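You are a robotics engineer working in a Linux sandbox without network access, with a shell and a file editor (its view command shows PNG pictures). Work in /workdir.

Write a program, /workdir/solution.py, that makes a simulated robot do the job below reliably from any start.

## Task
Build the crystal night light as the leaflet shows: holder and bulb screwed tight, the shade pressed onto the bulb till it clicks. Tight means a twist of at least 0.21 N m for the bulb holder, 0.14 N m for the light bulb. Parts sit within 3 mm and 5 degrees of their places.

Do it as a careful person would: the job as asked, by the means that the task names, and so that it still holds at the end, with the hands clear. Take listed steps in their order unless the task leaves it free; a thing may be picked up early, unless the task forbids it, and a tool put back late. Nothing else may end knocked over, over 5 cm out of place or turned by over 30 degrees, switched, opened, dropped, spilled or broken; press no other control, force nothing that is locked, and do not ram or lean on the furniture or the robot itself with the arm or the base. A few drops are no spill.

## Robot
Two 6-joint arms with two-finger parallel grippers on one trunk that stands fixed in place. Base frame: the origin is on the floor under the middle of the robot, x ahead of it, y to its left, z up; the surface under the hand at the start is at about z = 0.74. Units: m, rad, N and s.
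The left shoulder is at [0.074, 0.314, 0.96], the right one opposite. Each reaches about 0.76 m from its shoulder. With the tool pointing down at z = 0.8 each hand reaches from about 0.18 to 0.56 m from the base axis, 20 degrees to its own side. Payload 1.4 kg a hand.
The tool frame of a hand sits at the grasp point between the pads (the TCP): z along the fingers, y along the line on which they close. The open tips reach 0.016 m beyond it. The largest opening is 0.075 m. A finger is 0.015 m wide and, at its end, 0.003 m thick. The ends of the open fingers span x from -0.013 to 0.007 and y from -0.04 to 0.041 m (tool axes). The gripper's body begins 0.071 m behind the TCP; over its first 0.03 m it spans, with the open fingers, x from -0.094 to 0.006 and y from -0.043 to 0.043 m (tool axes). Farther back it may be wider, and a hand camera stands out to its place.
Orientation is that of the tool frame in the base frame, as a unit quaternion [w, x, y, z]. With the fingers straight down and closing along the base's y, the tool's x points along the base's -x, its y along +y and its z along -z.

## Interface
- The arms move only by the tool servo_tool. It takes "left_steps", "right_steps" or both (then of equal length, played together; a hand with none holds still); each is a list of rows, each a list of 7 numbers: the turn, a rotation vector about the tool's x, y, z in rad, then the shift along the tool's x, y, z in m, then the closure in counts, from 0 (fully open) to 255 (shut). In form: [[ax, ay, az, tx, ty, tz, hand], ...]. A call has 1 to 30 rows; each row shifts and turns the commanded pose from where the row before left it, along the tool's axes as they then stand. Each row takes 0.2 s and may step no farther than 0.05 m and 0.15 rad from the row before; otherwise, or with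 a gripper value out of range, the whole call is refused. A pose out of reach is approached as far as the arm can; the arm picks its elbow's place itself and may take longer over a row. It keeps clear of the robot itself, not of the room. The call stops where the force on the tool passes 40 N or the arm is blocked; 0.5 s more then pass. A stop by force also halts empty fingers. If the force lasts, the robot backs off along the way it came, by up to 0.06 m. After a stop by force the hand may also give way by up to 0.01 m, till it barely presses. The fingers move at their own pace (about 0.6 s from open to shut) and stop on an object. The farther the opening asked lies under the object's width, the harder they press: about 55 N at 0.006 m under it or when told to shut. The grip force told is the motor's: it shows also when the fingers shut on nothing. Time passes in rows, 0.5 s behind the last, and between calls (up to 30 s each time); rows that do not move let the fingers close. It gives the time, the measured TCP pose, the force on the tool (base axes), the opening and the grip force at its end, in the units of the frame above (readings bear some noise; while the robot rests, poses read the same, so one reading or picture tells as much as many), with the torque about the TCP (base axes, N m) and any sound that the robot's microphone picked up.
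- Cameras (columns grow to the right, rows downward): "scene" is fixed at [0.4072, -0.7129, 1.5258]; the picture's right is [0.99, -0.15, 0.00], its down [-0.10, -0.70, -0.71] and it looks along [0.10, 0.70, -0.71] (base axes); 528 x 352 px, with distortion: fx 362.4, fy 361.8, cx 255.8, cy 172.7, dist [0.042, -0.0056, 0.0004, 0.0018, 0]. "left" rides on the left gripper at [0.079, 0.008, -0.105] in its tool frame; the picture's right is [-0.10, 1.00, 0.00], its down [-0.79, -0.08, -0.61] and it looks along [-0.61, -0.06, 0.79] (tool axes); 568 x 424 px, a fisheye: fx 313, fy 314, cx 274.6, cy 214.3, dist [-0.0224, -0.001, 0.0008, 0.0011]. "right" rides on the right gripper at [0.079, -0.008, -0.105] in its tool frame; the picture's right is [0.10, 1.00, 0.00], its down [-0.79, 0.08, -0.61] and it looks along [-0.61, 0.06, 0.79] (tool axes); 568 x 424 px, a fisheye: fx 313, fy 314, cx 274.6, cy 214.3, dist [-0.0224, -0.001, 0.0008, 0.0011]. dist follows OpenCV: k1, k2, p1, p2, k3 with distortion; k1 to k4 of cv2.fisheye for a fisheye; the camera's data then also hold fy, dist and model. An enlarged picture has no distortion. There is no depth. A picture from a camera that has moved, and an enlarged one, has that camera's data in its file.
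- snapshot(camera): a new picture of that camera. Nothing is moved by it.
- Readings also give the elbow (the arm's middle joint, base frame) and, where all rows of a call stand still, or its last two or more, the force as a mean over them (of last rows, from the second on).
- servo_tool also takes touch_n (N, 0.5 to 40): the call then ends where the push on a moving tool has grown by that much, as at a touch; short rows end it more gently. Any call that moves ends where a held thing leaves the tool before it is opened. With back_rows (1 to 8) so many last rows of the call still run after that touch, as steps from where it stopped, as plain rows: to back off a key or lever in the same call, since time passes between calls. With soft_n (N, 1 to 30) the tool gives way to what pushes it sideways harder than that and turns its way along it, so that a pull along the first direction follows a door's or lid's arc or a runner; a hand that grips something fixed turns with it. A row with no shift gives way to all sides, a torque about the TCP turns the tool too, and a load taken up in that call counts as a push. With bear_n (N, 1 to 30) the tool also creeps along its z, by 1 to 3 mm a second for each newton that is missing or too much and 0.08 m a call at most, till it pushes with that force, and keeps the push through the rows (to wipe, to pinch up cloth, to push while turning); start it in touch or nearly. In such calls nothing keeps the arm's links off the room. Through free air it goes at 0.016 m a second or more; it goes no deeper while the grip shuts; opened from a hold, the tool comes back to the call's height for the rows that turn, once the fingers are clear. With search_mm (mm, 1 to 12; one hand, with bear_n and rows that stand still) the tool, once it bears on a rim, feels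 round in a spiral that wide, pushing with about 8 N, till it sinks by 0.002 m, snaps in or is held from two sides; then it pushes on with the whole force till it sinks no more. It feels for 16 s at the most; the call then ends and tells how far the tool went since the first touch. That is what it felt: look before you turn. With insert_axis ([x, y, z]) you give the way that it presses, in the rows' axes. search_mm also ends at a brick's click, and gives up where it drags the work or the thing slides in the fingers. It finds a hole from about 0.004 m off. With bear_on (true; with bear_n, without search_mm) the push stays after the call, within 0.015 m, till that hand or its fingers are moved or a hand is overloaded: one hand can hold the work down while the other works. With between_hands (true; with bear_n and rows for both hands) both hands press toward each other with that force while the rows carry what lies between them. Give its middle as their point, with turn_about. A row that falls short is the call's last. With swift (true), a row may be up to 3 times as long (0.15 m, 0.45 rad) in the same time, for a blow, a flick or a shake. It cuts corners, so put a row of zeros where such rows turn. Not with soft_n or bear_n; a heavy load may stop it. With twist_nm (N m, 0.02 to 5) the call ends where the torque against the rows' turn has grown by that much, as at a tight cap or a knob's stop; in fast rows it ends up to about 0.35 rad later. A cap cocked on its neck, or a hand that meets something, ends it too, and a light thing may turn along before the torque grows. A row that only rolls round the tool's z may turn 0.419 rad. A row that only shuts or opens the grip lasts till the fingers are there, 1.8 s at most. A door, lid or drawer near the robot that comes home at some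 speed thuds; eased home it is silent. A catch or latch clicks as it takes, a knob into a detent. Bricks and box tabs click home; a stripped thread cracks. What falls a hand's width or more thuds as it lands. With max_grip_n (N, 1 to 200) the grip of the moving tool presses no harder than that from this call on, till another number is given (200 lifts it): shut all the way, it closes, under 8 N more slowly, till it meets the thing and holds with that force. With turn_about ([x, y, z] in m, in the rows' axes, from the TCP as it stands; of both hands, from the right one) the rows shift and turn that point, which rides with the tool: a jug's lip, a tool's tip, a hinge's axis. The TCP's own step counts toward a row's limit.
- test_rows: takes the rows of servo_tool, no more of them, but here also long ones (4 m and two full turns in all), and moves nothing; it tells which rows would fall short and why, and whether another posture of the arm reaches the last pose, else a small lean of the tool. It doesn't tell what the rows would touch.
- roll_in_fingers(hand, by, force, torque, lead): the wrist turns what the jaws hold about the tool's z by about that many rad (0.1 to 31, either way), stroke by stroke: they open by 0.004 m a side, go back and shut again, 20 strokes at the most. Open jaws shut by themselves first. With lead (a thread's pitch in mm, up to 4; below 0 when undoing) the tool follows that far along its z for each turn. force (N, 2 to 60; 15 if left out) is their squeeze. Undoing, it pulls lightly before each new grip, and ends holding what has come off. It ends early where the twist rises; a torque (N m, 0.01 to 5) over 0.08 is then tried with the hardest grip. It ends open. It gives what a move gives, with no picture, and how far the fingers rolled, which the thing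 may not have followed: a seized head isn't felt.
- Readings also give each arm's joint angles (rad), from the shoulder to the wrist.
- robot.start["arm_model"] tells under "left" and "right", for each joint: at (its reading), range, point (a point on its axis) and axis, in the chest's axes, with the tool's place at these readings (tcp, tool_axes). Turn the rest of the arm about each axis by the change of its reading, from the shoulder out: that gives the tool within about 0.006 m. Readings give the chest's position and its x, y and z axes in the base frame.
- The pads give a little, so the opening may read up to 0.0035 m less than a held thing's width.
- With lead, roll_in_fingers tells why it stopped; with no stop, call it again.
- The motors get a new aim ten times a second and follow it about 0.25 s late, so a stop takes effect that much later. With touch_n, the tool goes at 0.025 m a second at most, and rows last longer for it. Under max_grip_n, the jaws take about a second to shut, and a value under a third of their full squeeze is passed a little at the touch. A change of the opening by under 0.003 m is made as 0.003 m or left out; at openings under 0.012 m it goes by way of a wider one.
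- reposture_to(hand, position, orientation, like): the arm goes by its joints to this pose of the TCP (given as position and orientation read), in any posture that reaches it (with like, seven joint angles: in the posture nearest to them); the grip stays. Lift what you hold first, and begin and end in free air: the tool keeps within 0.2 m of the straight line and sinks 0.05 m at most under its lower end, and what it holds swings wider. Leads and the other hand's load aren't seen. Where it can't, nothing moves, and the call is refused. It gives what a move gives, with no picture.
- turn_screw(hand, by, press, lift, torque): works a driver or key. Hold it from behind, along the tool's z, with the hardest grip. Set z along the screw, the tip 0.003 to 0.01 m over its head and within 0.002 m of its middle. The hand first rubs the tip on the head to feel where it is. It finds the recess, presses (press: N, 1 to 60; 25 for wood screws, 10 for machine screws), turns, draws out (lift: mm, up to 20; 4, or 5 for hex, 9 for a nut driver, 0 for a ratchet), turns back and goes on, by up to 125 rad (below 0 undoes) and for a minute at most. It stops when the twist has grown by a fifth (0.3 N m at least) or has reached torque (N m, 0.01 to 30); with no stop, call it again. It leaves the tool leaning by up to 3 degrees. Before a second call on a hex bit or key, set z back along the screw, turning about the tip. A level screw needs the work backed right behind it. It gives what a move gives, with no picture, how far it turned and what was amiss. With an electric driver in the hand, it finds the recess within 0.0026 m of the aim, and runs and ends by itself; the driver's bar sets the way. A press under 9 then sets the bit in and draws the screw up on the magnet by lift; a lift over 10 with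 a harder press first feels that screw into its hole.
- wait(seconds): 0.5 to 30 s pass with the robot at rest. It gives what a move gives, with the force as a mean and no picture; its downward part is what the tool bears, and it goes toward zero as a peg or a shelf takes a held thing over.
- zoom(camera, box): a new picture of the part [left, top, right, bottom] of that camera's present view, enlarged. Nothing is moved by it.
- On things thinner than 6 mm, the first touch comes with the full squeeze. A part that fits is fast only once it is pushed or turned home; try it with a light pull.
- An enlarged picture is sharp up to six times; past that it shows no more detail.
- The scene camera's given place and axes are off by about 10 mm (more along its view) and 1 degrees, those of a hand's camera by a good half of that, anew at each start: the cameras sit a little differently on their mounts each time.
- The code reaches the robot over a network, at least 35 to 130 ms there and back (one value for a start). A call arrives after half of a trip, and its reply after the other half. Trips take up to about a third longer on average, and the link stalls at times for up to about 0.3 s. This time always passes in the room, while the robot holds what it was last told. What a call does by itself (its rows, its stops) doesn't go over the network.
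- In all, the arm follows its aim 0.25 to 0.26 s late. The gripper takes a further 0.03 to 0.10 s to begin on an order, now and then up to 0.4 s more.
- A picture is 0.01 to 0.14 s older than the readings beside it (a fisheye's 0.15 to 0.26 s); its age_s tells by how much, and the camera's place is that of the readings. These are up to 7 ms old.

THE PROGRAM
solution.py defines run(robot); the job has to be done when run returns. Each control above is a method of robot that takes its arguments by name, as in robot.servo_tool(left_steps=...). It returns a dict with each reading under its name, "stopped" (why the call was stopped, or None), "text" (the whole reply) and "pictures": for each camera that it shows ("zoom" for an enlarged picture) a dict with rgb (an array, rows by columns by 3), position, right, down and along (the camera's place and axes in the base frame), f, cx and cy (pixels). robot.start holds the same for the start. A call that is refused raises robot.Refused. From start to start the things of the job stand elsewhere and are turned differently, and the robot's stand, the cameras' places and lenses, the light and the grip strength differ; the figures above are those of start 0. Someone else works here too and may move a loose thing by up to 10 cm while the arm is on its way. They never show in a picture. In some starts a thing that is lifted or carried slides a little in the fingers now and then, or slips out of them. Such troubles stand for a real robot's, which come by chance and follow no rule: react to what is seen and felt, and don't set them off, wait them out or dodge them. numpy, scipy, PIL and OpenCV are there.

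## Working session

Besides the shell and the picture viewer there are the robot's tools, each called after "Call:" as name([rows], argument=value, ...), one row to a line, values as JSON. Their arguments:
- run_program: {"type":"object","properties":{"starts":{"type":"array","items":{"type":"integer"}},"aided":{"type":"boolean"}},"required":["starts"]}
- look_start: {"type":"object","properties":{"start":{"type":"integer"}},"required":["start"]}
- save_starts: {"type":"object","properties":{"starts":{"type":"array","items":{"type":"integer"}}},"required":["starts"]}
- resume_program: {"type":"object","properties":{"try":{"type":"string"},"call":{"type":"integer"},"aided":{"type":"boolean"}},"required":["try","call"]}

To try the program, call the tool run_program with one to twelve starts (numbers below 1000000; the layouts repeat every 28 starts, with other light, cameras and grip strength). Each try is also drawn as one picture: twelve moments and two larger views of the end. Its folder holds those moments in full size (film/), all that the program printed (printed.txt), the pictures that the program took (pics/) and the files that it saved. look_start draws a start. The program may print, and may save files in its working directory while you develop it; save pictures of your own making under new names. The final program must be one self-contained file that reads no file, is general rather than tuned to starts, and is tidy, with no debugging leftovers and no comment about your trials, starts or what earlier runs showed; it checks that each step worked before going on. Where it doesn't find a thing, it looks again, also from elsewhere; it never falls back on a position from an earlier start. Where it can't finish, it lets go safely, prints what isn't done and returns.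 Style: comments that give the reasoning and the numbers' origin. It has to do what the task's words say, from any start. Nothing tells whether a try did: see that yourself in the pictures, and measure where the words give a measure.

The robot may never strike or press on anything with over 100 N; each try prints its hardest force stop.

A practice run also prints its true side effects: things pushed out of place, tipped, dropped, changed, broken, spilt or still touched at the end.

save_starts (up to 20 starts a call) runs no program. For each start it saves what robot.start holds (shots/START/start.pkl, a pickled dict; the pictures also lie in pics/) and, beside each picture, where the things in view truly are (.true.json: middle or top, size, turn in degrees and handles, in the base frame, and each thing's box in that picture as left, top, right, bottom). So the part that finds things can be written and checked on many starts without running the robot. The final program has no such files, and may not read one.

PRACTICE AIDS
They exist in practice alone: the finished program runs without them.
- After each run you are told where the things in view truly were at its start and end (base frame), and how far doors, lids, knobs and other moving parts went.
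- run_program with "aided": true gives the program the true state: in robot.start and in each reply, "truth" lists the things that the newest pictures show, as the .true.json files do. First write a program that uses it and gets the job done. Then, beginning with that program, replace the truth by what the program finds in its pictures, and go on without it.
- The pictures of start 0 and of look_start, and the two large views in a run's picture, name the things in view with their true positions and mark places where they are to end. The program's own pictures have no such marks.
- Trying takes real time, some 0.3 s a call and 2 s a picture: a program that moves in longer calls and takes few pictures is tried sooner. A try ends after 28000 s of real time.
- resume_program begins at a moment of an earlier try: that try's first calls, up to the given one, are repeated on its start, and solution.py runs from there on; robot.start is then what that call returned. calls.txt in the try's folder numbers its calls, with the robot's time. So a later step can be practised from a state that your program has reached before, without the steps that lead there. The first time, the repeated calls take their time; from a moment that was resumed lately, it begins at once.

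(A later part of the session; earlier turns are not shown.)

```bash
cd /workdir && cat src/d_kin.py src/e_room.py
```

```text
# ----------------------------------------------------------------------------------------------
# Kinematics.  The figures are the left arm's model from robot.start["arm_model"], turned back to
# zero readings; the right arm is its mirror image.
# ----------------------------------------------------------------------------------------------
JOINT_POINTS = np.array([[0.06, 0.3, 0.9191], [0.08, 0.3, 0.96], [0.08, 0.3, 1.224],
                         [0.02, 0.3, 1.469], [-0.0195, 0.3, 1.543], [0.02, 0.2648, 1.543]])
JOINT_AXES = np.array([[0, 0, -1.0], [0, 1, 0], [0, 1, 0], [0, 1, 0], [-1, 0, 0], [0, 1, 0]])
TCP_AT_ZERO = np.array([0.064, 0.1338, 1.543])
TOOL_AT_ZERO = np.array([[1.0, 0, 0], [0, 0, -1], [0, 1, 0]])
JOINT_LOW = np.array([-2.583, -1.536, 0.035, -1.536, 0.035, -2.059])
JOINT_HIGH = np.array([3.019, 2.059, 3.054, 1.536, 3.107, 2.059])
MIRROR = {"left": np.array([1.0, 1, 1]), "right": np.array([1.0, -1, 1])}
SKEW = np.array([np.cross(np.eye(3), a) for a in JOINT_AXES])


def forward(q, side):
    """TCP, tool axes and joint points for one set of joint angles or for many."""
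    q = np.asarray(q, float)
    rot = np.broadcast_to(np.eye(3), q.shape[:-1] + (3, 3))
    shift = np.zeros(q.shape[:-1] + (3,))
    points = []
    for i, (at, k) in enumerate(zip(JOINT_POINTS, SKEW)):
        points.append(rot @ at + shift)
        t = q[..., i, None, None]
        rot = rot @ (np.eye(3) + np.sin(t) * k + (1 - np.cos(t)) * (k @ k))
        shift = points[-1] - rot @ at
    m = MIRROR[side]
    return (rot @ TCP_AT_ZERO + shift) * m, rot @ TOOL_AT_ZERO * np.outer(m, m), np.stack(points, -2) * m


def inverse(p, rot, side):
    """Joint angles with the elbow up, for one pose or for many; NaN beyond the arm's length."""
    m = MIRROR[side]
    p, rot = np.asarray(p) * m, rot * np.outer(m, m)
    wrist = p - 0.044 * rot[..., 0] - 0.1662 * rot[..., 2] - [0.06, 0.3, 0.96]
    base = np.arctan2(wrist[..., 1], wrist[..., 0])
    c, s = np.cos(base)[..., None], np.sin(base)[..., None]
    out, side_way, up = c * rot[..., 0, :] + s * rot[..., 1, :], c * rot[..., 1, :] - s * rot[..., 0, :], rot[..., 2, :]
    bend = np.arctan2(out[..., 2], up[..., 2]) % (2 * np.pi)
    x = np.hypot(wrist[..., 0], wrist[..., 1]) - 0.074 * np.sin(bend) - 0.02
    z = wrist[..., 2] - 0.074 * np.cos(bend)
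    upper, fore = 0.264, np.hypot(0.06, 0.245)
    cos_elbow = (x * x + z * z - upper ** 2 - fore ** 2) / (2 * upper * fore)
    elbow = np.where(np.abs(cos_elbow) < 0.96, np.arccos(np.clip(cos_elbow, -1, 1)), np.nan)
    q2 = np.arctan2(x, z) - np.arctan2(fore * np.sin(elbow), upper + fore * cos_elbow)
    q3 = elbow + np.arctan2(0.06, 0.245)
    level = np.cos(bend)[..., None] * out - np.sin(bend)[..., None] * up
    return np.stack([-base, q2, q3, bend - q2 - q3, np.arccos(np.clip(-side_way[..., 2], -1, 1)),
                     np.arctan2(level[..., 1], level[..., 0])], -1)


def jacobian(q, side):
    """How the TCP shifts and the tool turns with each joint."""
    p, rot, _ = forward(q, side)
    ps, rots, _ = forward(q + 1e-5 * np.eye(6), side)
    return np.c_[ps - p, rotvec(rots @ rot.T)].T / 1e-5


def joint_room(q):
    """Distance to the nearest joint stop (rad); negative where a pose is out of reach."""
    return np.nan_to_num(np.minimum(q - JOINT_LOW, JOINT_HIGH - q).min(-1), nan=-1.0)


def attitude(yaw, lean):
    """Tool axes: the fingers lean from straight down toward the heading yaw, the camera under them."""
    return turn(UP * yaw) @ np.diag([-1.0, 1, -1]) @ turn([0, -lean, 0])


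def friction_lag(q):
    """How far each joint trails its command (rad).  The lag grows with the weight on the joint."""
    tcp, rot, points = forward(q, "left")
    out = np.stack([np.cos(q[..., 0]), -np.sin(q[..., 0]), 0 * q[..., 0]], -1)
    hand = tcp - rot @ [0.044, 0, 0.1]
    shoulder = np.abs(np.sum((0.5 * hand + 0.5 * points[..., 2, :] - points[..., 1, :]) * out, -1))
    wrist = np.abs(np.sum((hand - points[..., 3, :]) * out, -1))
    one = np.ones_like(wrist)
    return np.stack([0.008 * one, 0.005 + 0.06 * shoulder, 0.016 * one, 0.010 + 0.16 * wrist,
                     0.013 * one, 0.012 * one], -1)


# Measured with the hand's camera against small steps of each joint (rad): half the play between
# a reading and its link, and how far a joint that breaks loose may miss its aim.
PLAY = np.array([3.2, 1.2, 1.0, 1.2, 1.5, 1.0]) * 1e-3
JUMP = np.array([1.2, 3, 4, 4, 4, 2]) * 1e-3
# A joint pulls toward its command like a spring (N m/rad); one that trails by 0.24 rad counts as blocked.
STIFFNESS = np.array([80.0, 80, 80, 10, 10, 10])
MOST_LEAD = 0.225


# ----------------------------------------------------------------------------------------------
# Calibration.  The readings come from the motors, so each arm is modelled with an offset at each
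# joint, a shift of its base and an error in its camera's mount (15 numbers).  They are fitted to
# everything the camera has seen: things that stand still, the table's level and the fingertips.
# ----------------------------------------------------------------------------------------------
class Mark:
    """Stands for a thing as long as it stays in one place, whose height is known within doubt (m)."""

    def __init__(self, height, doubt):
        self.height, self.doubt = height, doubt


class Calibration:
    # Expected sizes of the errors, from the robot's description: 2 to 6 degrees and some
    # millimetres at the fingertips; 6 mm and 0.6 degrees at the camera.
    SPREAD = np.r_[np.array([1.0, 2, 2, 3.5, 3, 3]) * DEG, [0.008] * 3, [0.007] * 3, [0.7 * DEG] * 3]
    MIDDLE = np.array([0, 0.1, 1.9, 1.14, 1.57, 0])

    def __init__(self, side, mount_place, mount_axes):
        self.side, self.mount_place, self.mount_axes = side, mount_place, mount_axes
        self.set(np.zeros(15))
        self.sightings, self.plumbs, self.tips = [], [], []

    def set(self, x):
        self.x = x
        self.shift = x[6:9] + forward(self.MIDDLE, self.side)[0] - forward(self.MIDDLE + x[:6], self.side)[0]
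        self.eye, self.axes = self.mount_place + x[9:12], turn(x[12:]) @ self.mount_axes

    def tool(self, q):
        p, rot, _ = forward(q + self.x[:6], self.side)
        return p + self.shift, rot

    def joints(self, p, rot):
        return inverse(p - self.shift, rot, self.side) - self.x[:6]

    def camera(self, q):
        p, rot = self.tool(q)
        return p + rot @ self.eye, rot @ self.axes

    def readings(self, picture):
        """The joint readings behind a picture; its camera pose has more digits than they do."""
        rot = nearest_rotation(np.c_[picture["right"], picture["down"], picture["along"]]) @ self.mount_axes.T
        return inverse(picture["position"] - rot @ self.mount_place, rot, self.side)

    def note(self, view, fit, mark):
        """Files a sighting of a thing that stands at the same place as long as it has this mark."""
        spread = np.linalg.inv(fit.info + np.diag([0.02 ** -2] * 3 + [0.1 ** -2] * 3))[:3, :3]
        d = fit.centre - view.eye
        # The joints' play leaves about 0.6 mm; an edge may lie 0.8 px off, which tells on the distance.
        far = 0.005 + 0.8 / (fit.shape.radius * view.scale(fit.centre))
        spread = spread + 0.0006 ** 2 * np.eye(3) + far ** 2 * np.outer(d, d)
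        root = np.linalg.cholesky(np.linalg.inv(view.axes.T @ spread @ view.axes)).T
        self.sightings.append((view.q, view.axes.T @ d, root, mark))
        if fit.shape is FOOT:
            # The foot stands plumb, which tells how the camera is tilted.
            spread = np.linalg.inv(fit.info + np.diag([0.02 ** -2] * 3 + [0.1 ** -2] * 3))[3:, 3:]
            t = np.cross(np.eye(3), fit.axis) @ view.axes
            root = np.linalg.cholesky(np.linalg.inv(t.T @ spread @ t + 0.006 ** 2 * np.eye(3))).T
            self.plumbs.append((view.q, view.axes.T @ fit.axis, root))

    def forget(self, mark):
        self.sightings = [row for row in self.sightings if row[3] is not mark]

    def solve(self):
        """Refits the model; gives the place of each mark."""
        def columns(rows, *shapes):
            return [np.array([row[i] for row in rows]).reshape(-1, *shape) for i, shape in enumerate(shapes)]

        marks = list(dict.fromkeys(row[3] for row in self.sightings))
        index = np.array([marks.index(row[3]) for row in self.sightings], int)
        height, doubt = columns([(m.height, m.doubt) for m in marks], (), ())
        q, seen, root = columns(self.sightings, (6,), (3,), (3, 3))
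        plumb_q, plumb, plumb_root = columns(self.plumbs, (6,), (3,), (3, 3))
        tip, tip_ray = columns(self.tips, (3,), (3,))

        def misfit(x):
            self.set(x[:15])
            eye, axes = self.camera(q)
            places = x[15:].reshape(-1, 3)
            gap = np.einsum("nij,nj->ni", root, np.einsum("nji,nj->ni", axes, places[index] - eye) - seen)
            lean = np.einsum("nij,nj->ni", plumb_root, self.camera(plumb_q)[1][:, 2] - plumb)
            fingers = (unit((tip - self.eye) @ self.axes) - tip_ray) / 0.002
            soft = np.r_[gap.ravel(), lean.ravel(), (places[:, 2] - height) / doubt]  # a misfit among these counts little
            return np.r_[soft / (1 + (soft / 2.5) ** 2) ** 0.25, fingers.ravel(), x[:15] / self.SPREAD]

        eye, axes = self.camera(q)
        guess = eye + np.einsum("nij,nj->ni", axes, seen)
        start = np.concatenate([self.x] + [np.median(guess[index == i], 0) for i in range(len(marks))])
        result = least_squares(misfit, start, x_scale=np.r_[self.SPREAD, [0.005] * 3 * len(marks)], max_nfev=40)
        self.set(result.x[:15])
        return dict(zip(marks, result.x[15:].reshape(-1, 3)))


# ----------------------------------------------------------------------------------------------
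# The room: what stands where, and how near the hand comes to it
# ----------------------------------------------------------------------------------------------
TABLE = 0.74
BOARD = 0.008  # thickness of the two parts boards

# Each shape as rounded drums (radius, bottom, top, rounding; mm), for keeping clear of it.
SOLIDS = {
    COLLAR: [(17, -6, 6, 1)], LARGE_BALL: [(23, -23, 23, 23)], BEAD: [(12, -6, 6, 1)],
    SMALL_BALL: [(18.5, -18.5, 18.5, 18.5)], DISH: [(34, -11, -5, 1), (11, -11, 11, 0)],
    SLEEVE: [(11, -19, 19, 0)], HOLDER: [(15, -19, 19, 0)], BULB: [(21, -7, 35, 21), (8, -35, 0, 2)],
    FOOT: [(52, 0, 18, 2), (25, 0, 27, 5), (5, 0, 196, 0)],
    SHADE: [(62, -47, -10, 0), (52, -10, 30, 0), (7.3, 0, 47, 1)],
}


class Thing:
    """A part in its place; score tells how well it was recognised there, and is 0 once it is lost."""

    def __init__(self, shape, centre, axis, score=1.0):
        self.shape, self.centre, self.axis = shape, np.array(centre, float), np.array(axis, float)
        self.score, self.mark = score, None

    def distance(self, points):
        rel = points - self.centre
        z = rel @ self.axis
        r = np.sqrt(np.maximum(np.sum(rel * rel, -1) - z * z, 0))
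        best = np.inf
        for radius, lo, hi, soft in np.array(SOLIDS[self.shape]) * 1e-3:
            a, b = r - radius + soft, np.abs(z - (lo + hi) / 2) - (hi - lo) / 2 + soft
            best = np.minimum(best, np.hypot(np.maximum(a, 0), np.maximum(b, 0)) + np.minimum(np.maximum(a, b), 0) - soft)
        return best

    def hull(self):
        """Points on its surface, but for those on anything as thin as the rod."""
        out = leaning(np.full(16, np.pi / 2), np.arange(16) * np.pi / 8)[:2].T @ np.array(across(self.axis))
        r, z = (a[self.shape.r > 0.006, None, None] for a in (self.shape.r, self.shape.z))
        return (self.centre + r * out + z * self.axis).reshape(-1, 3)


class Box:
    def __init__(self, centre, half, axes=np.eye(3)):
        self.centre, self.half, self.axes = np.array(centre, float), np.array(half, float), axes

    def distance(self, points):
        d = np.abs((points - self.centre) @ self.axes) - self.half
        return np.linalg.norm(np.maximum(d, 0), axis=-1) + np.minimum(d.max(-1), 0)

    def outside(self, points):
        """Distance from its outline, seen from above; negative over it."""
        d = (np.abs((points - self.centre) @ self.axes) - self.half)[..., :2]
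        return np.linalg.norm(np.maximum(d, 0), axis=-1) + np.minimum(d.max(-1), 0)


class Room:
    def __init__(self):
        self.things, self.boards, self.studs, self.front = {}, [], [], 0.0
        # The robot's own beam, trunk and shoulders, as far out as test_rows keeps the hand from them.
        self.walls = [Box([0, 0, 0.822], [0.171, 0.435, 0.027]), Box([0, 0, 0.7], [0.045, 0.18, 0.37]),
                      Box([0.02, 0.3, 0.93], [0.085, 0.08, 0.045]), Box([0.02, -0.3, 0.93], [0.085, 0.08, 0.045])]

    def add_board(self, board, studs):
        self.boards.append(board)
        self.studs += [Box(board.centre + board.axes @ [x, y, (BOARD + height) / 2], [width / 2, width / 2, height / 2], board.axes)
                       for x, y, width, height in np.array(studs) * 1e-3]

    def level(self, point):
        """Height of the surface under a point."""
        return TABLE + BOARD * any(b.outside(point) < 0 for b in self.boards)

    def rest_height(self, thing):
        """The height that a resting thing's middle must have, and how sure that is."""
        shape = thing.shape
        if shape is FOOT:
            return TABLE, 0.0005
        out = min([b.outside(thing.centre) for b in self.boards], default=1)
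        if shape.radius < abs(out) and out < 0.1:
            return self.level(thing.centre) + shape.depth(thing.axis) - 0.0005, 0.0012
        return TABLE + BOARD / 2 + shape.depth(thing.axis), 0.005

    def floor_distance(self, points):
        return np.min([points[..., 2] - TABLE] + [b.distance(points) for b in self.boards], 0)

    def distance(self, points, skip=()):
        """Distance to all that stands on the table and the boards."""
        others = [t for s, t in self.things.items() if s not in skip] + self.studs + self.walls
        return np.min([np.ones(points.shape[:-1])] + [t.distance(points) for t in others], 0)


# The hand as spheres (x, y, z, radius; mm, tool axes).  A finger's y counts from its pad.
FINGER = np.array([(4.5, 1.5, 14.5, 1.5), (-4.5, 1.5, 14.5, 1.5), (4.5, 2, 6, 2.5), (-11, 2, 6, 2.5), (4, 3, -5, 3.5),
                   (-8, 3, -5, 3.5), (-20, 3, -5, 3.5), (2, 5, -20, 6), (-15, 5, -20, 6), (-32, 5, -20, 6),
                   (0, 10, -38, 10), (-28, 10, -38, 10), (-55, 10, -38, 10), (-3, 11, -56, 13),
                   (-42, 11, -56, 13), (-78, 11, -58, 13)]) * 1e-3
BODY = np.array([(x, y, -81, 16) for x in (-79, -56, -33, -9) for y in (-30, -10, 10, 30)]
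                + [(-44, 0, -118, 40), (-44, 0, -160, 40), (20, 0, -118, 10), (45, 0, -118, 10),
                   (68, 0, -115, 12), (84, 0, -111, 19)]) * 1e-3
TIPS = np.tile(np.arange(len(FINGER)) < 7, 2)  # the spheres that come near the surface in a grasp


def hand_spheres(opening):
    fingers = np.r_[FINGER, FINGER]
    fingers[:, 1] = (fingers[:, 1] + opening / 2) * np.repeat([1, -1], len(FINGER))
    return np.r_[fingers, BODY]
```

```bash
cd /workdir && cat src/f_arm.py src/g_eyes.py
```

```text
# ----------------------------------------------------------------------------------------------
# An arm with its gripper and camera
# ----------------------------------------------------------------------------------------------
class Trouble(Exception):
    """A step did not work; the caller may try again another way."""


class Lost(Trouble):
    """A thing is not where it was believed to be."""

    def __init__(self, shape):
        super().__init__("the %s is not where it was" % shape.name)
        self.shape = shape


class Grip:
    """How a part is taken: where on its axis (m), how wide it is there, how hard (N), at which leans
    of the fingers against its axis it can go on the lamp, and its tilt when it lies (degrees)."""

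    def __init__(self, place, width, force, leans, either_end=False, lying=0):
        self.place, self.width, self.force, self.either_end = place, width, force, either_end
        self.leans, self.lying = np.array(leans) * DEG, lying * DEG
        self.opening = min(WIDEST, width + 0.014)


WIDEST = 0.075
CLEAR_SIGHT = leaning(17 * DEG, np.pi)  # the middle of the camera's view past its fingers (tool axes)
GRIPS = {
    COLLAR: Grip(0.0, 0.034, 14, (20, 70)),
    LARGE_BALL: Grip(0.0, 0.046, 14, (20, 80), True),
    BEAD: Grip(0.001, 0.024, 12, (20, 80), True),
    SMALL_BALL: Grip(0.0, 0.037, 12, (20, 90), True),
    DISH: Grip(0.004, 0.022, 14, (20, 60)),
    SLEEVE: Grip(0.004, 0.022, 12, (20, 110), True, lying=90),
    HOLDER: Grip(0.003, 0.030, 15, (25, 100), lying=90),
    BULB: Grip(0.0142, 0.0418, 12, (25, 100), lying=72),
    SHADE: Grip(0.040, 0.0145, 30, (30, 70)),
}


class Hold:
    """A thing in the fingers, with its centre and axis in tool axes."""

    def __init__(self, thing, centre, axis):
        self.thing, self.centre, self.axis = thing, centre, axis


def lean_of(axis):
    """Angle between a part's axis (tool axes) and the fingers, positive away from the camera."""
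    return np.arctan2(-axis[..., 0], -axis[..., 2])


def hold_at(thing, lean, place, seat):
    """The hold at that lean in which the point at that place on the thing's axis lies at seat (tool axes)."""
    axis = attitude(0, lean).T @ UP
    return Hold(thing, seat - place * axis, axis)


def pivoted(hold, by):
    return Hold(hold.thing, hold.centre, turn([0, by, 0]) @ hold.axis)


def upright(hold, centre, yaw):
    """Tool pose with that heading that holds the part upright at centre."""
    rot = attitude(yaw, lean_of(hold.axis))
    rot = swing(rot @ hold.axis, UP) @ rot
    return centre - rot @ hold.centre, rot


def closure_for(opening):
    return int(np.clip(round(255 * (1 - opening / WIDEST)), 0, 255))


class Arm:
    def __init__(self, robot, side, room):
        self.robot, self.side, self.room = robot, side, room
        self.q, self.heard = np.delete(robot.start[side + "_joint angles"], 2), ""
        self.read(robot.start)
        self.command = self.q.copy()
        self.closure, self.held, self.other = 0, None, None
        self.nudges = 0
        picture = robot.start["pictures"][side]
        p, rot, _ = forward(self.q, side)
        axes = nearest_rotation(np.c_[picture["right"], picture["down"], picture["along"]])
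        self.cal = Calibration(side, rot.T @ (picture["position"] - p), rot.T @ axes)
        self.lens = View(picture)

    def read(self, reply):
        self.reply = reply
        reading = np.delete(reply[self.side + "_joint angles"], 2)  # the third reading is a dummy
        self.slack = np.clip(reading - self.q, -PLAY, PLAY)
        self.q = reading - self.slack
        self.opening = reply[self.side + "_gripper_width"]
        self.heard += str(reply.get("heard") or "")

    def pose(self):
        return self.cal.tool(self.q)

    def heading(self, point):
        """The direction from the arm's first joint to a point."""
        return float(np.arctan2(point[1] - 0.3 * MIRROR[self.side][1], point[0] - 0.06))

    def span(self, points):
        """Distance of points from the first joint's axis."""
        return np.hypot(points[..., 0] - 0.06, points[..., 1] - 0.3 * MIRROR[self.side][1])

    def reach(self, p, rot, room=0.04):
        q = self.cal.joints(p, rot)
        if np.any(joint_room(q) < room):
            raise Trouble("out of reach")
        return q

    # ---- moving ----
    def send(self, commands, rest=1, pause=0, may_stop=False, **options):
        """Plays joint commands as servo rows, with still rows before and after; tells whether all ran."""
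        commands = [self.command] * (1 + pause) + list(commands)
        commands += commands[-1:] * rest
        p, rot, _ = forward(commands, self.side)
        rows = [[*map(float, rotvec(rot[i].T @ rot[i + 1])), *map(float, rot[i].T @ (p[i + 1] - p[i])), self.closure]
                for i in range(len(p) - 1)]
        for i in range(0, len(rows), 30):  # a call takes 30 rows
            reply = self.robot.servo_tool(**{self.side + "_steps": rows[i:i + 30]}, **options)
            self.read(reply)
            self.other.read(reply)
            self.command = commands[min(i + 30, len(rows))]
            cut = reply["stopped"] or any("out of reach" in key for key in reply)
            if cut:
                # This sets the commands of both arms to where they stand.
                self.command, self.other.command = self.q.copy(), self.other.q.copy()
            self.feel_load(reply["stopped"] or "")
            if reply["stopped"] and not may_stop:
                raise Trouble("the %s arm was stopped: %s" % (self.side, reply["stopped"]))
            if cut:
                return False
        return True

    def feel_load(self, stopped):
        """Raises Lost if the thing is no longer between the fingers (whose pads give 3.5 mm)."""
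        if self.held and (self.opening < GRIPS[self.held.thing.shape].width - 0.006 or "left the tool" in stopped):
            thing = self.unload()
            thing.centre[2] = TABLE + thing.shape.reach
            raise Lost(thing.shape)

    def unload(self):
        """Notes that the thing in the hand stays where it is now."""
        hold, (p, rot) = self.held, self.pose()
        hold.thing.centre, hold.thing.axis, self.held = p + rot @ hold.centre, rot @ hold.axis, None
        return hold.thing

    def relax(self):
        """Takes the command back to where the arm stands, so that it no longer pushes."""
        self.send(list(np.linspace(self.command, self.q, 10)[1:]), may_stop=True)

    def follow(self, path, step=0.04, swing_step=0.14, rest=1, **options):
        """Takes the joints along a path.  Each command leads its joint by the friction's lag."""
        at, lead, commands = self.q, self.command - self.q, [self.command]
        for q in path:
            move, lag = q - at, friction_lag(q)
            way = np.sign(move)
            sliding = (lead * way > 0.6 * lag) & (lead * way < 1.6 * lag + 0.004) & (np.abs(move) < 0.03)
            moves = np.abs(move) > 0.0015
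            lead = np.where(moves & ~sliding, way * lag, lead)
            at = np.where(moves, q, at)
            commands.append(at + lead)
        fine = np.concatenate([np.linspace(a, b, 41)[1:] for a, b in zip(commands, commands[1:])])
        fine = np.r_[[self.command], fine]
        p, rot, _ = forward(fine, self.side)
        turned = np.linalg.norm(np.diff(rot, axis=0), axis=(1, 2)) / np.sqrt(2)
        rows = np.r_[0, np.cumsum(np.maximum(np.linalg.norm(np.diff(p, axis=0), axis=1) / step, turned / swing_step) + 1e-9)]
        marks = np.linspace(0, rows[-1], int(np.ceil(rows[-1])) + 1)[1:]
        return self.send(list(np.array([np.interp(marks, rows, j) for j in fine.T]).T), rest, **options)

    def straight(self, p, rot, pivot=np.zeros(3)):
        """Joint path on which the point pivot (tool axes) goes straight to its place at that pose."""
        p0, rot0 = self.pose()
        a, b, spin = p0 + rot0 @ pivot, p + rot @ pivot, rotvec(rot @ rot0.T)
        share = np.linspace(0, 1, 2 + int(max(norm(b - a) / 0.012, norm(spin) / 0.08)))[1:]
        rots = np.array([turn(s * spin) @ rot0 for s in share])
        return self.reach(a + share[:, None] * (b - a) - rots @ pivot, rots, 0.0)

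    def line(self, p, rot=None, step=0.025, pivot=np.zeros(3), **options):
        return self.follow(self.straight(p, self.pose()[1] if rot is None else rot, pivot), step, **options)

    def back_off(self, shift, step=0.025):
        """Shifts the hand straight by that much, or by as much of it as is in reach."""
        p, rot = self.pose()
        share = np.linspace(0, 1, 9)[1:, None]
        path = self.cal.joints(p + share * shift, rot)
        path = path[np.logical_and.accumulate(joint_room(path) > 0.01)]
        if len(path):
            self.follow(path, step, rest=2)

    def settle(self, p, rot, point=np.zeros(3), level=0.0008, height=0.0012, tilt=0.025, tries=8):
        """Nudges the hand till its point (tool axes) is that near its place at the pose.

        A joint that moves at all moves by jumps, so each nudge uses the joints that do least harm.
        """
        def miss(q):
            now, axes = self.cal.tool(q)
            return np.r_[(p + rot @ point - now - axes @ point) / [level, level, height], rotvec(rot @ axes.T) / tilt]

        def worst(e):
            return max(norm(e[:2]), abs(e[2]), norm(e[3:]))

        for _ in range(tries):
            e = miss(self.q)
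            if worst(e) < 1:
                break
            jac = np.array([e - miss(self.q + 1e-3 * d) for d in np.eye(6)]).T / 1e-3
            lead, lag = self.command - self.q, friction_lag(self.q)
            options = []
            for bits in range(1, 64):
                used = (bits >> np.arange(6)) % 2
                move = np.linalg.lstsq(jac * used, e, rcond=1e-6)[0] * used
                rest = e - jac @ move
                doubt = jac * used * JUMP * np.where(move * lead > 0, 1, 1.4)
                options.append((worst(rest) > 0.6, rest @ rest + np.sum(doubt ** 2), bits, move))
            move = min(options)[3]
            way = np.sign(move)
            goal = np.where(way, self.q + move + way * np.maximum(lead * way + 0.0005, 0.8 * lag), self.command)
            if not self.send(list(np.linspace(self.command, goal, 3 + int(np.abs(move).max() / 0.03))[1:])):
                break
            self.nudges += 1
        return worst(miss(self.q))

    def grip(self, opening, force=None):
        """Opens to that width or, given a force (N), shuts on what lies between the fingers."""
        self.closure = 255 if force else closure_for(opening)
        self.send([], rest=1, **({"max_grip_n": force} if force else {}))

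    # ---- keeping clear ----
    def spheres(self, q, opening=None, load=True):
        """Centres and radii of the spheres that cover the hand, its load, wrist and forearm."""
        p, rot, joints = forward(q + self.cal.x[:6], self.side)
        hand = hand_spheres(self.opening if opening is None else opening)
        if self.held and load:
            hold, shape = self.held, self.held.thing.shape
            e = np.array(across(hold.axis))
            for radius, lo, hi, soft in np.array(SOLIDS[shape]) * 1e-3:
                size = min(radius, (hi - lo) / 2)
                ring = np.r_[e, -e, (e + e[::-1] * [[1], [-1]]) * 0.707, -(e + e[::-1] * [[1], [-1]]) * 0.707]
                for z in (lo + size, hi - size):
                    hand = np.r_[hand, np.c_[hold.centre + z * hold.axis + ring * (radius - size), [size] * 8]]
        centres = p[..., None, :] + np.einsum("...ij,nj->...ni", rot, hand[:, :3])
        share = np.array([0, 0.25, 0.5, 0.75])[:, None]
        links = np.concatenate([joints[..., 4:5, :], joints[..., 3:4, :] * (1 - share) + joints[..., 2:3, :] * share], -2)
        return np.concatenate([centres, links], -2) + self.cal.shift, np.r_[hand[:, 3], [0.04] * 5]

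    def clearance(self, q, opening=None, skip=(), load=True):
        centres, radii = self.spheres(q, opening, load)
        skip = list(skip) + ([self.held.thing.shape] if self.held else [])
        d = np.minimum(self.room.floor_distance(centres), self.room.distance(centres, skip))
        theirs, sizes = self.other.spheres(self.other.q)
        big = sizes > 0.012
        d = np.minimum(d, (np.linalg.norm(centres[..., None, :] - theirs[big], axis=-1) - sizes[big] - 0.015).min(-1))
        return (d - radii).min(-1)

    def route(self, goal, margin=0.03):
        """Joint waypoints to the goal that keep the margin, but for a cone round each end."""
        ends = np.array([self.q, goal])
        spare, (places, rots) = self.clearance(ends), self.cal.tool(ends)

        def shortfall(stops):
            q = np.concatenate([np.linspace(a, b, 3 + int(np.abs(b - a).max() / 0.06)) for a, b in zip(stops, stops[1:])])
            away = np.linalg.norm(self.cal.tool(q)[0][:, None] - places, axis=2)
            return float(np.max(np.minimum(margin, (spare - 0.004 + 0.15 * away).min(1)) - self.clearance(q)))

        def raised(k):
            """The end itself, and poses over it that are in reach, leaning more where they must."""
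            found = [[]]
            for height in (places[k][2] + 0.05, 0.9, 1.0, 1.08):
                for tip in (0.0, 0.3, 0.6):
                    q = self.cal.joints(np.r_[places[k][:2], height], rots[k] @ turn([0, -tip, 0]))
                    if height > places[k][2] + 0.02 and joint_room(q) > 0.05:
                        found.append([q])
                        break
            return found

        between = [[]] + [[self.cal.joints(np.array([0.06, 0.3 * MIRROR[self.side][1], z]) + 0.33 * leaning(np.pi / 2, -b), attitude(-b, 0.7))]
                          for z in (1.02, 1.12) for b in (ends[:, 0].mean() * MIRROR[self.side][1],)]
        ways = [[self.q] + a + m + b + [goal] for a in raised(0) for b in raised(1) for m in between]
        ways.sort(key=lambda w: np.abs(np.diff(w, axis=0) * [2, 2, 2, 1, 1, 0.5]).max(1).sum() + 0.1 * len(w))
        best, least = None, np.inf
        for way in ways:
            short = shortfall(way)
            if short < least:
                best, least = way, short
            if least <= 0:
                break
        if least > 0.6 * margin:
            raise Trouble("no clear way")
        return best[1:]

    def travel(self, goal, step=0.04, rest=1):
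        stops = self.route(goal)
        for q in stops:
            if not self.follow([q], step, rest=rest if q is stops[-1] else 0):
                raise Trouble("the arm was stopped on its way")
        # The command can't be read back.  A miss that friction doesn't explain means it is elsewhere.
        miss, lag = self.q - goal, friction_lag(goal)
        self.command = self.command + miss - np.clip(miss, -lag, lag)

    def park(self):
        """Moves the hand out to the side, well over the table and clear of the other arm."""
        mirror = MIRROR[self.side]
        q = self.reach(np.array([0.28, 0.46, 1.0]) * mirror, attitude(0.63 * mirror[1], 0.5))
        if np.abs(q - self.q).max() > 0.1:
            self.travel(q)

    # ---- seeing ----
    def view(self, picture):
        q = self.cal.readings(picture) - self.slack
        view = View(picture, *self.cal.camera(q))
        view.q, view.opening = q, self.opening
        view.tool = self.cal.tool(q)
        return view

    def snapshot(self):
        return self.view(self.robot.snapshot(camera=self.side)["pictures"][self.side])

    def aim(self, points):
        """Where points lie in the camera's whole picture as the arm now stands."""
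        self.lens.eye, self.lens.axes = self.cal.camera(self.q)
        return self.lens.project(points)

    def sees(self, point, within=0.35):
        """Whether a point is near and in the part of the picture that the hand leaves free."""
        p, rot = self.pose()
        sight = rot.T @ (point - p) - self.cal.eye
        return norm(sight) < within and angle(sight, CLEAR_SIGHT) < 22 * DEG

    def zoom(self, centre, radius):
        """An enlarged picture of the ball of that radius round the centre."""
        u = self.aim(centre)
        half = np.clip(radius * self.lens.scale(centre), 48, 200)  # 48 px is six times enlarged
        if np.any(np.abs(u - self.lens.size / 2) > self.lens.size / 2 + half / 2):
            raise Trouble("out of the camera's view")
        u = np.clip(u, half, self.lens.size - half)
        box = [int(x) for x in np.r_[np.round(u) - int(half), np.round(u) + int(half)]]
        return self.view(self.robot.zoom(camera=self.side, box=box)["pictures"]["zoom"])


# ----------------------------------------------------------------------------------------------
# Close looks: at the fingertips, at a thing whose place is about known, at what the hand holds
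# ----------------------------------------------------------------------------------------------
class Eyes:
    def __init__(self, robot):
        self.robot, self.room = robot, Room()
        self.left, self.right = Arm(robot, "left", self.room), Arm(robot, "right", self.room)
        self.left.other, self.right.other = self.right, self.left
        self.lamp = [FOOT]  # what has been put together so far

    def say(self, *words):
        pass

    def show(self, view, fits, *words, quiet=False):
        pass

    def truth(self, *shapes):
        pass

    def shift_lamp(self, point):
        """Notes that the lamp's axis runs through that point."""
        for shape in self.lamp:
            thing = self.room.things[shape]
            thing.centre = np.r_[point[:2], thing.centre[2]]

    def find_fingertips(self, arm):
        """Tells the calibration in which directions the camera sees the ends of its own fingers."""
        found = []
        for sign in (-1, 1):
            corner = Fingertip.CORNER + [0, sign * arm.opening / 2, 0]
            p, rot = arm.pose()
            view = arm.zoom(p + rot @ (corner - [0.005, 0, 0.008]), 0.032)
            (p, rot), view.tool = view.tool, None
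            fit = self.match(view, Fingertip(rot, sign), p + rot @ corner, [UP], 0.022, 1e-4)
            self.show(view, [fit], "tip", rot.T @ (fit.centre - p - rot @ corner) * 1000)
            if fit.score < 0.8:
                return
            found.append((corner, unit(fit.centre - view.eye) @ view.axes))
        arm.cal.tips += found

    def placed(self):
        """The things whose places are known, those in a hand included."""
        things = {shape: thing for shape, thing in self.room.things.items() if thing.score > 0}
        for arm in (self.left, self.right):
            if arm.held:
                (p, rot), shape = arm.pose(), arm.held.thing.shape
                things[shape] = Thing(shape, p + rot @ arm.held.centre, rot @ arm.held.axis)
        return things

    def close_up(self, arm, shape, centre, doubt):
        """An enlarged picture of a part, which knows the things that may hide some of it."""
        view = arm.zoom(centre, 1.1 * shape.size + doubt)
        own = {ROD: [FOOT], SHAFT: [FOOT], CANDLE: [FOOT, SLEEVE, HOLDER, BULB]}.get(shape, [shape])
        sight = np.linspace(view.eye, centre, 30)
        view.screens = [t for s, t in self.placed().items() if s not in own and t.distance(sight).min() < shape.size]
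        return view

    def match(self, view, shape, centre, axes, doubt, lean=0.15):
        """The best fit of a part that lies within doubt (m) of centre with one of those axes."""
        d = centre - view.eye
        steps = int(doubt / norm(d) / 0.05 + 0.5)
        poses = [(centre + d * 0.05 * k, a) for k in sorted(range(-steps, steps + 1), key=abs) for a in axes]
        fits = [refine(view, f, max(doubt / 2, 0.002), lean) for f in search(view, shape, poses, doubt)]
        return max(fits, key=lambda f: f.support, default=Fit(shape, centre, axes[0]))

    def measure(self, arm, thing, doubt=0.008, least=0.5):
        """Looks closely at a thing that stands about where it is believed to, and takes the new pose."""
        shape = thing.shape
        view = self.close_up(arm, shape, thing.centre, doubt)
        tilt_known = shape in self.lamp or shape in BALLS  # a ball's axis doesn't show from the side
        fit = self.match(view, shape, thing.centre, [thing.axis], doubt, 0.03 if tilt_known else 0.15)
        self.show(view, [fit], "measure", (fit.centre - thing.centre) * 1000, angle(fit.axis, thing.axis) / DEG)
        if fit.score < least or fit.shown < 0.35:
            raise Lost(FOOT if shape in self.lamp else shape)
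        thing.centre = fit.centre
        if shape in self.lamp:
            self.shift_lamp(fit.centre)
        elif not tilt_known:
            thing.axis = fit.axis
        return fit

    def find_rod(self, arm, tip, doubt):
        """The place of the rod's tip."""
        view = self.close_up(arm, ROD, tip - 0.014 * UP, doubt)
        fit = self.match(view, ROD, tip, [UP], doubt, 0.02)
        # The long shaft fits at any height, so try several for the tip.
        starts = [Fit(ROD, np.r_[fit.centre[:2], tip[2] + dz], UP) for dz in (-0.003, -0.0015, 0, 0.0015, 0.003)]
        fit = max([fit] + [refine(view, f, 0.003, 0.02) for f in starts], key=lambda f: f.score)
        self.show(view, [fit], "rod", (fit.centre - tip) * 1000, fit.axis[:2] / DEG)
        if fit.score < 0.65:
            raise Lost(FOOT)
        self.shift_lamp(fit.centre)
        return fit.centre

    def check_hold(self, arm, doubt=0.005):
        """Measures how the part sits in the fingers; gives how far it has shifted there."""
        hold, (p, rot) = arm.held, arm.pose()
        shape = hold.thing.shape
        view = arm.zoom(p + rot @ hold.centre, 1.1 * shape.reach + doubt)
        p, rot = view.tool

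        def look(swings, wide):
            """It can slide between the pads and swing about the line through them, by those degrees."""
            place = GRIPS[shape].place
            axes = [rot @ pivoted(hold, a * DEG).axis for a in swings]
            return [self.match(view, shape, p + rot @ (hold.centre + place * hold.axis) - place * a, [a], wide, 0.04) for a in axes]

        # Mostly it sits as before, so another pose has to have a fifth more support.
        fit = look([0], doubt)[0]
        for least, swings, wide in ((0.9, (-8, -4, 4, 8), doubt), (0.62, range(-40, 41, 5), 0.012)):
            if fit.score < least:
                other = max(look(swings, wide), key=lambda f: f.support)
                fit = other if other.support > fit.support + 0.2 * abs(fit.support) else fit
        centre, axis = rot.T @ (fit.centre - p), rot.T @ fit.axis
        self.show(view, [fit], "hold", (centre - hold.centre) * 1000, angle(axis, hold.axis) / DEG, centre * 1000, lean_of(axis) / DEG, axis[1] / DEG)
        if fit.score < 0.4:
            raise Trouble("the %s is not seen in the fingers" % shape.name)
        shift, hold.centre = norm(centre - hold.centre), centre
        if shape not in BALLS or angle(axis, hold.axis) > 6 * DEG:  # a ball's axis shows only roughly
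            hold.axis = axis
        return shift
```

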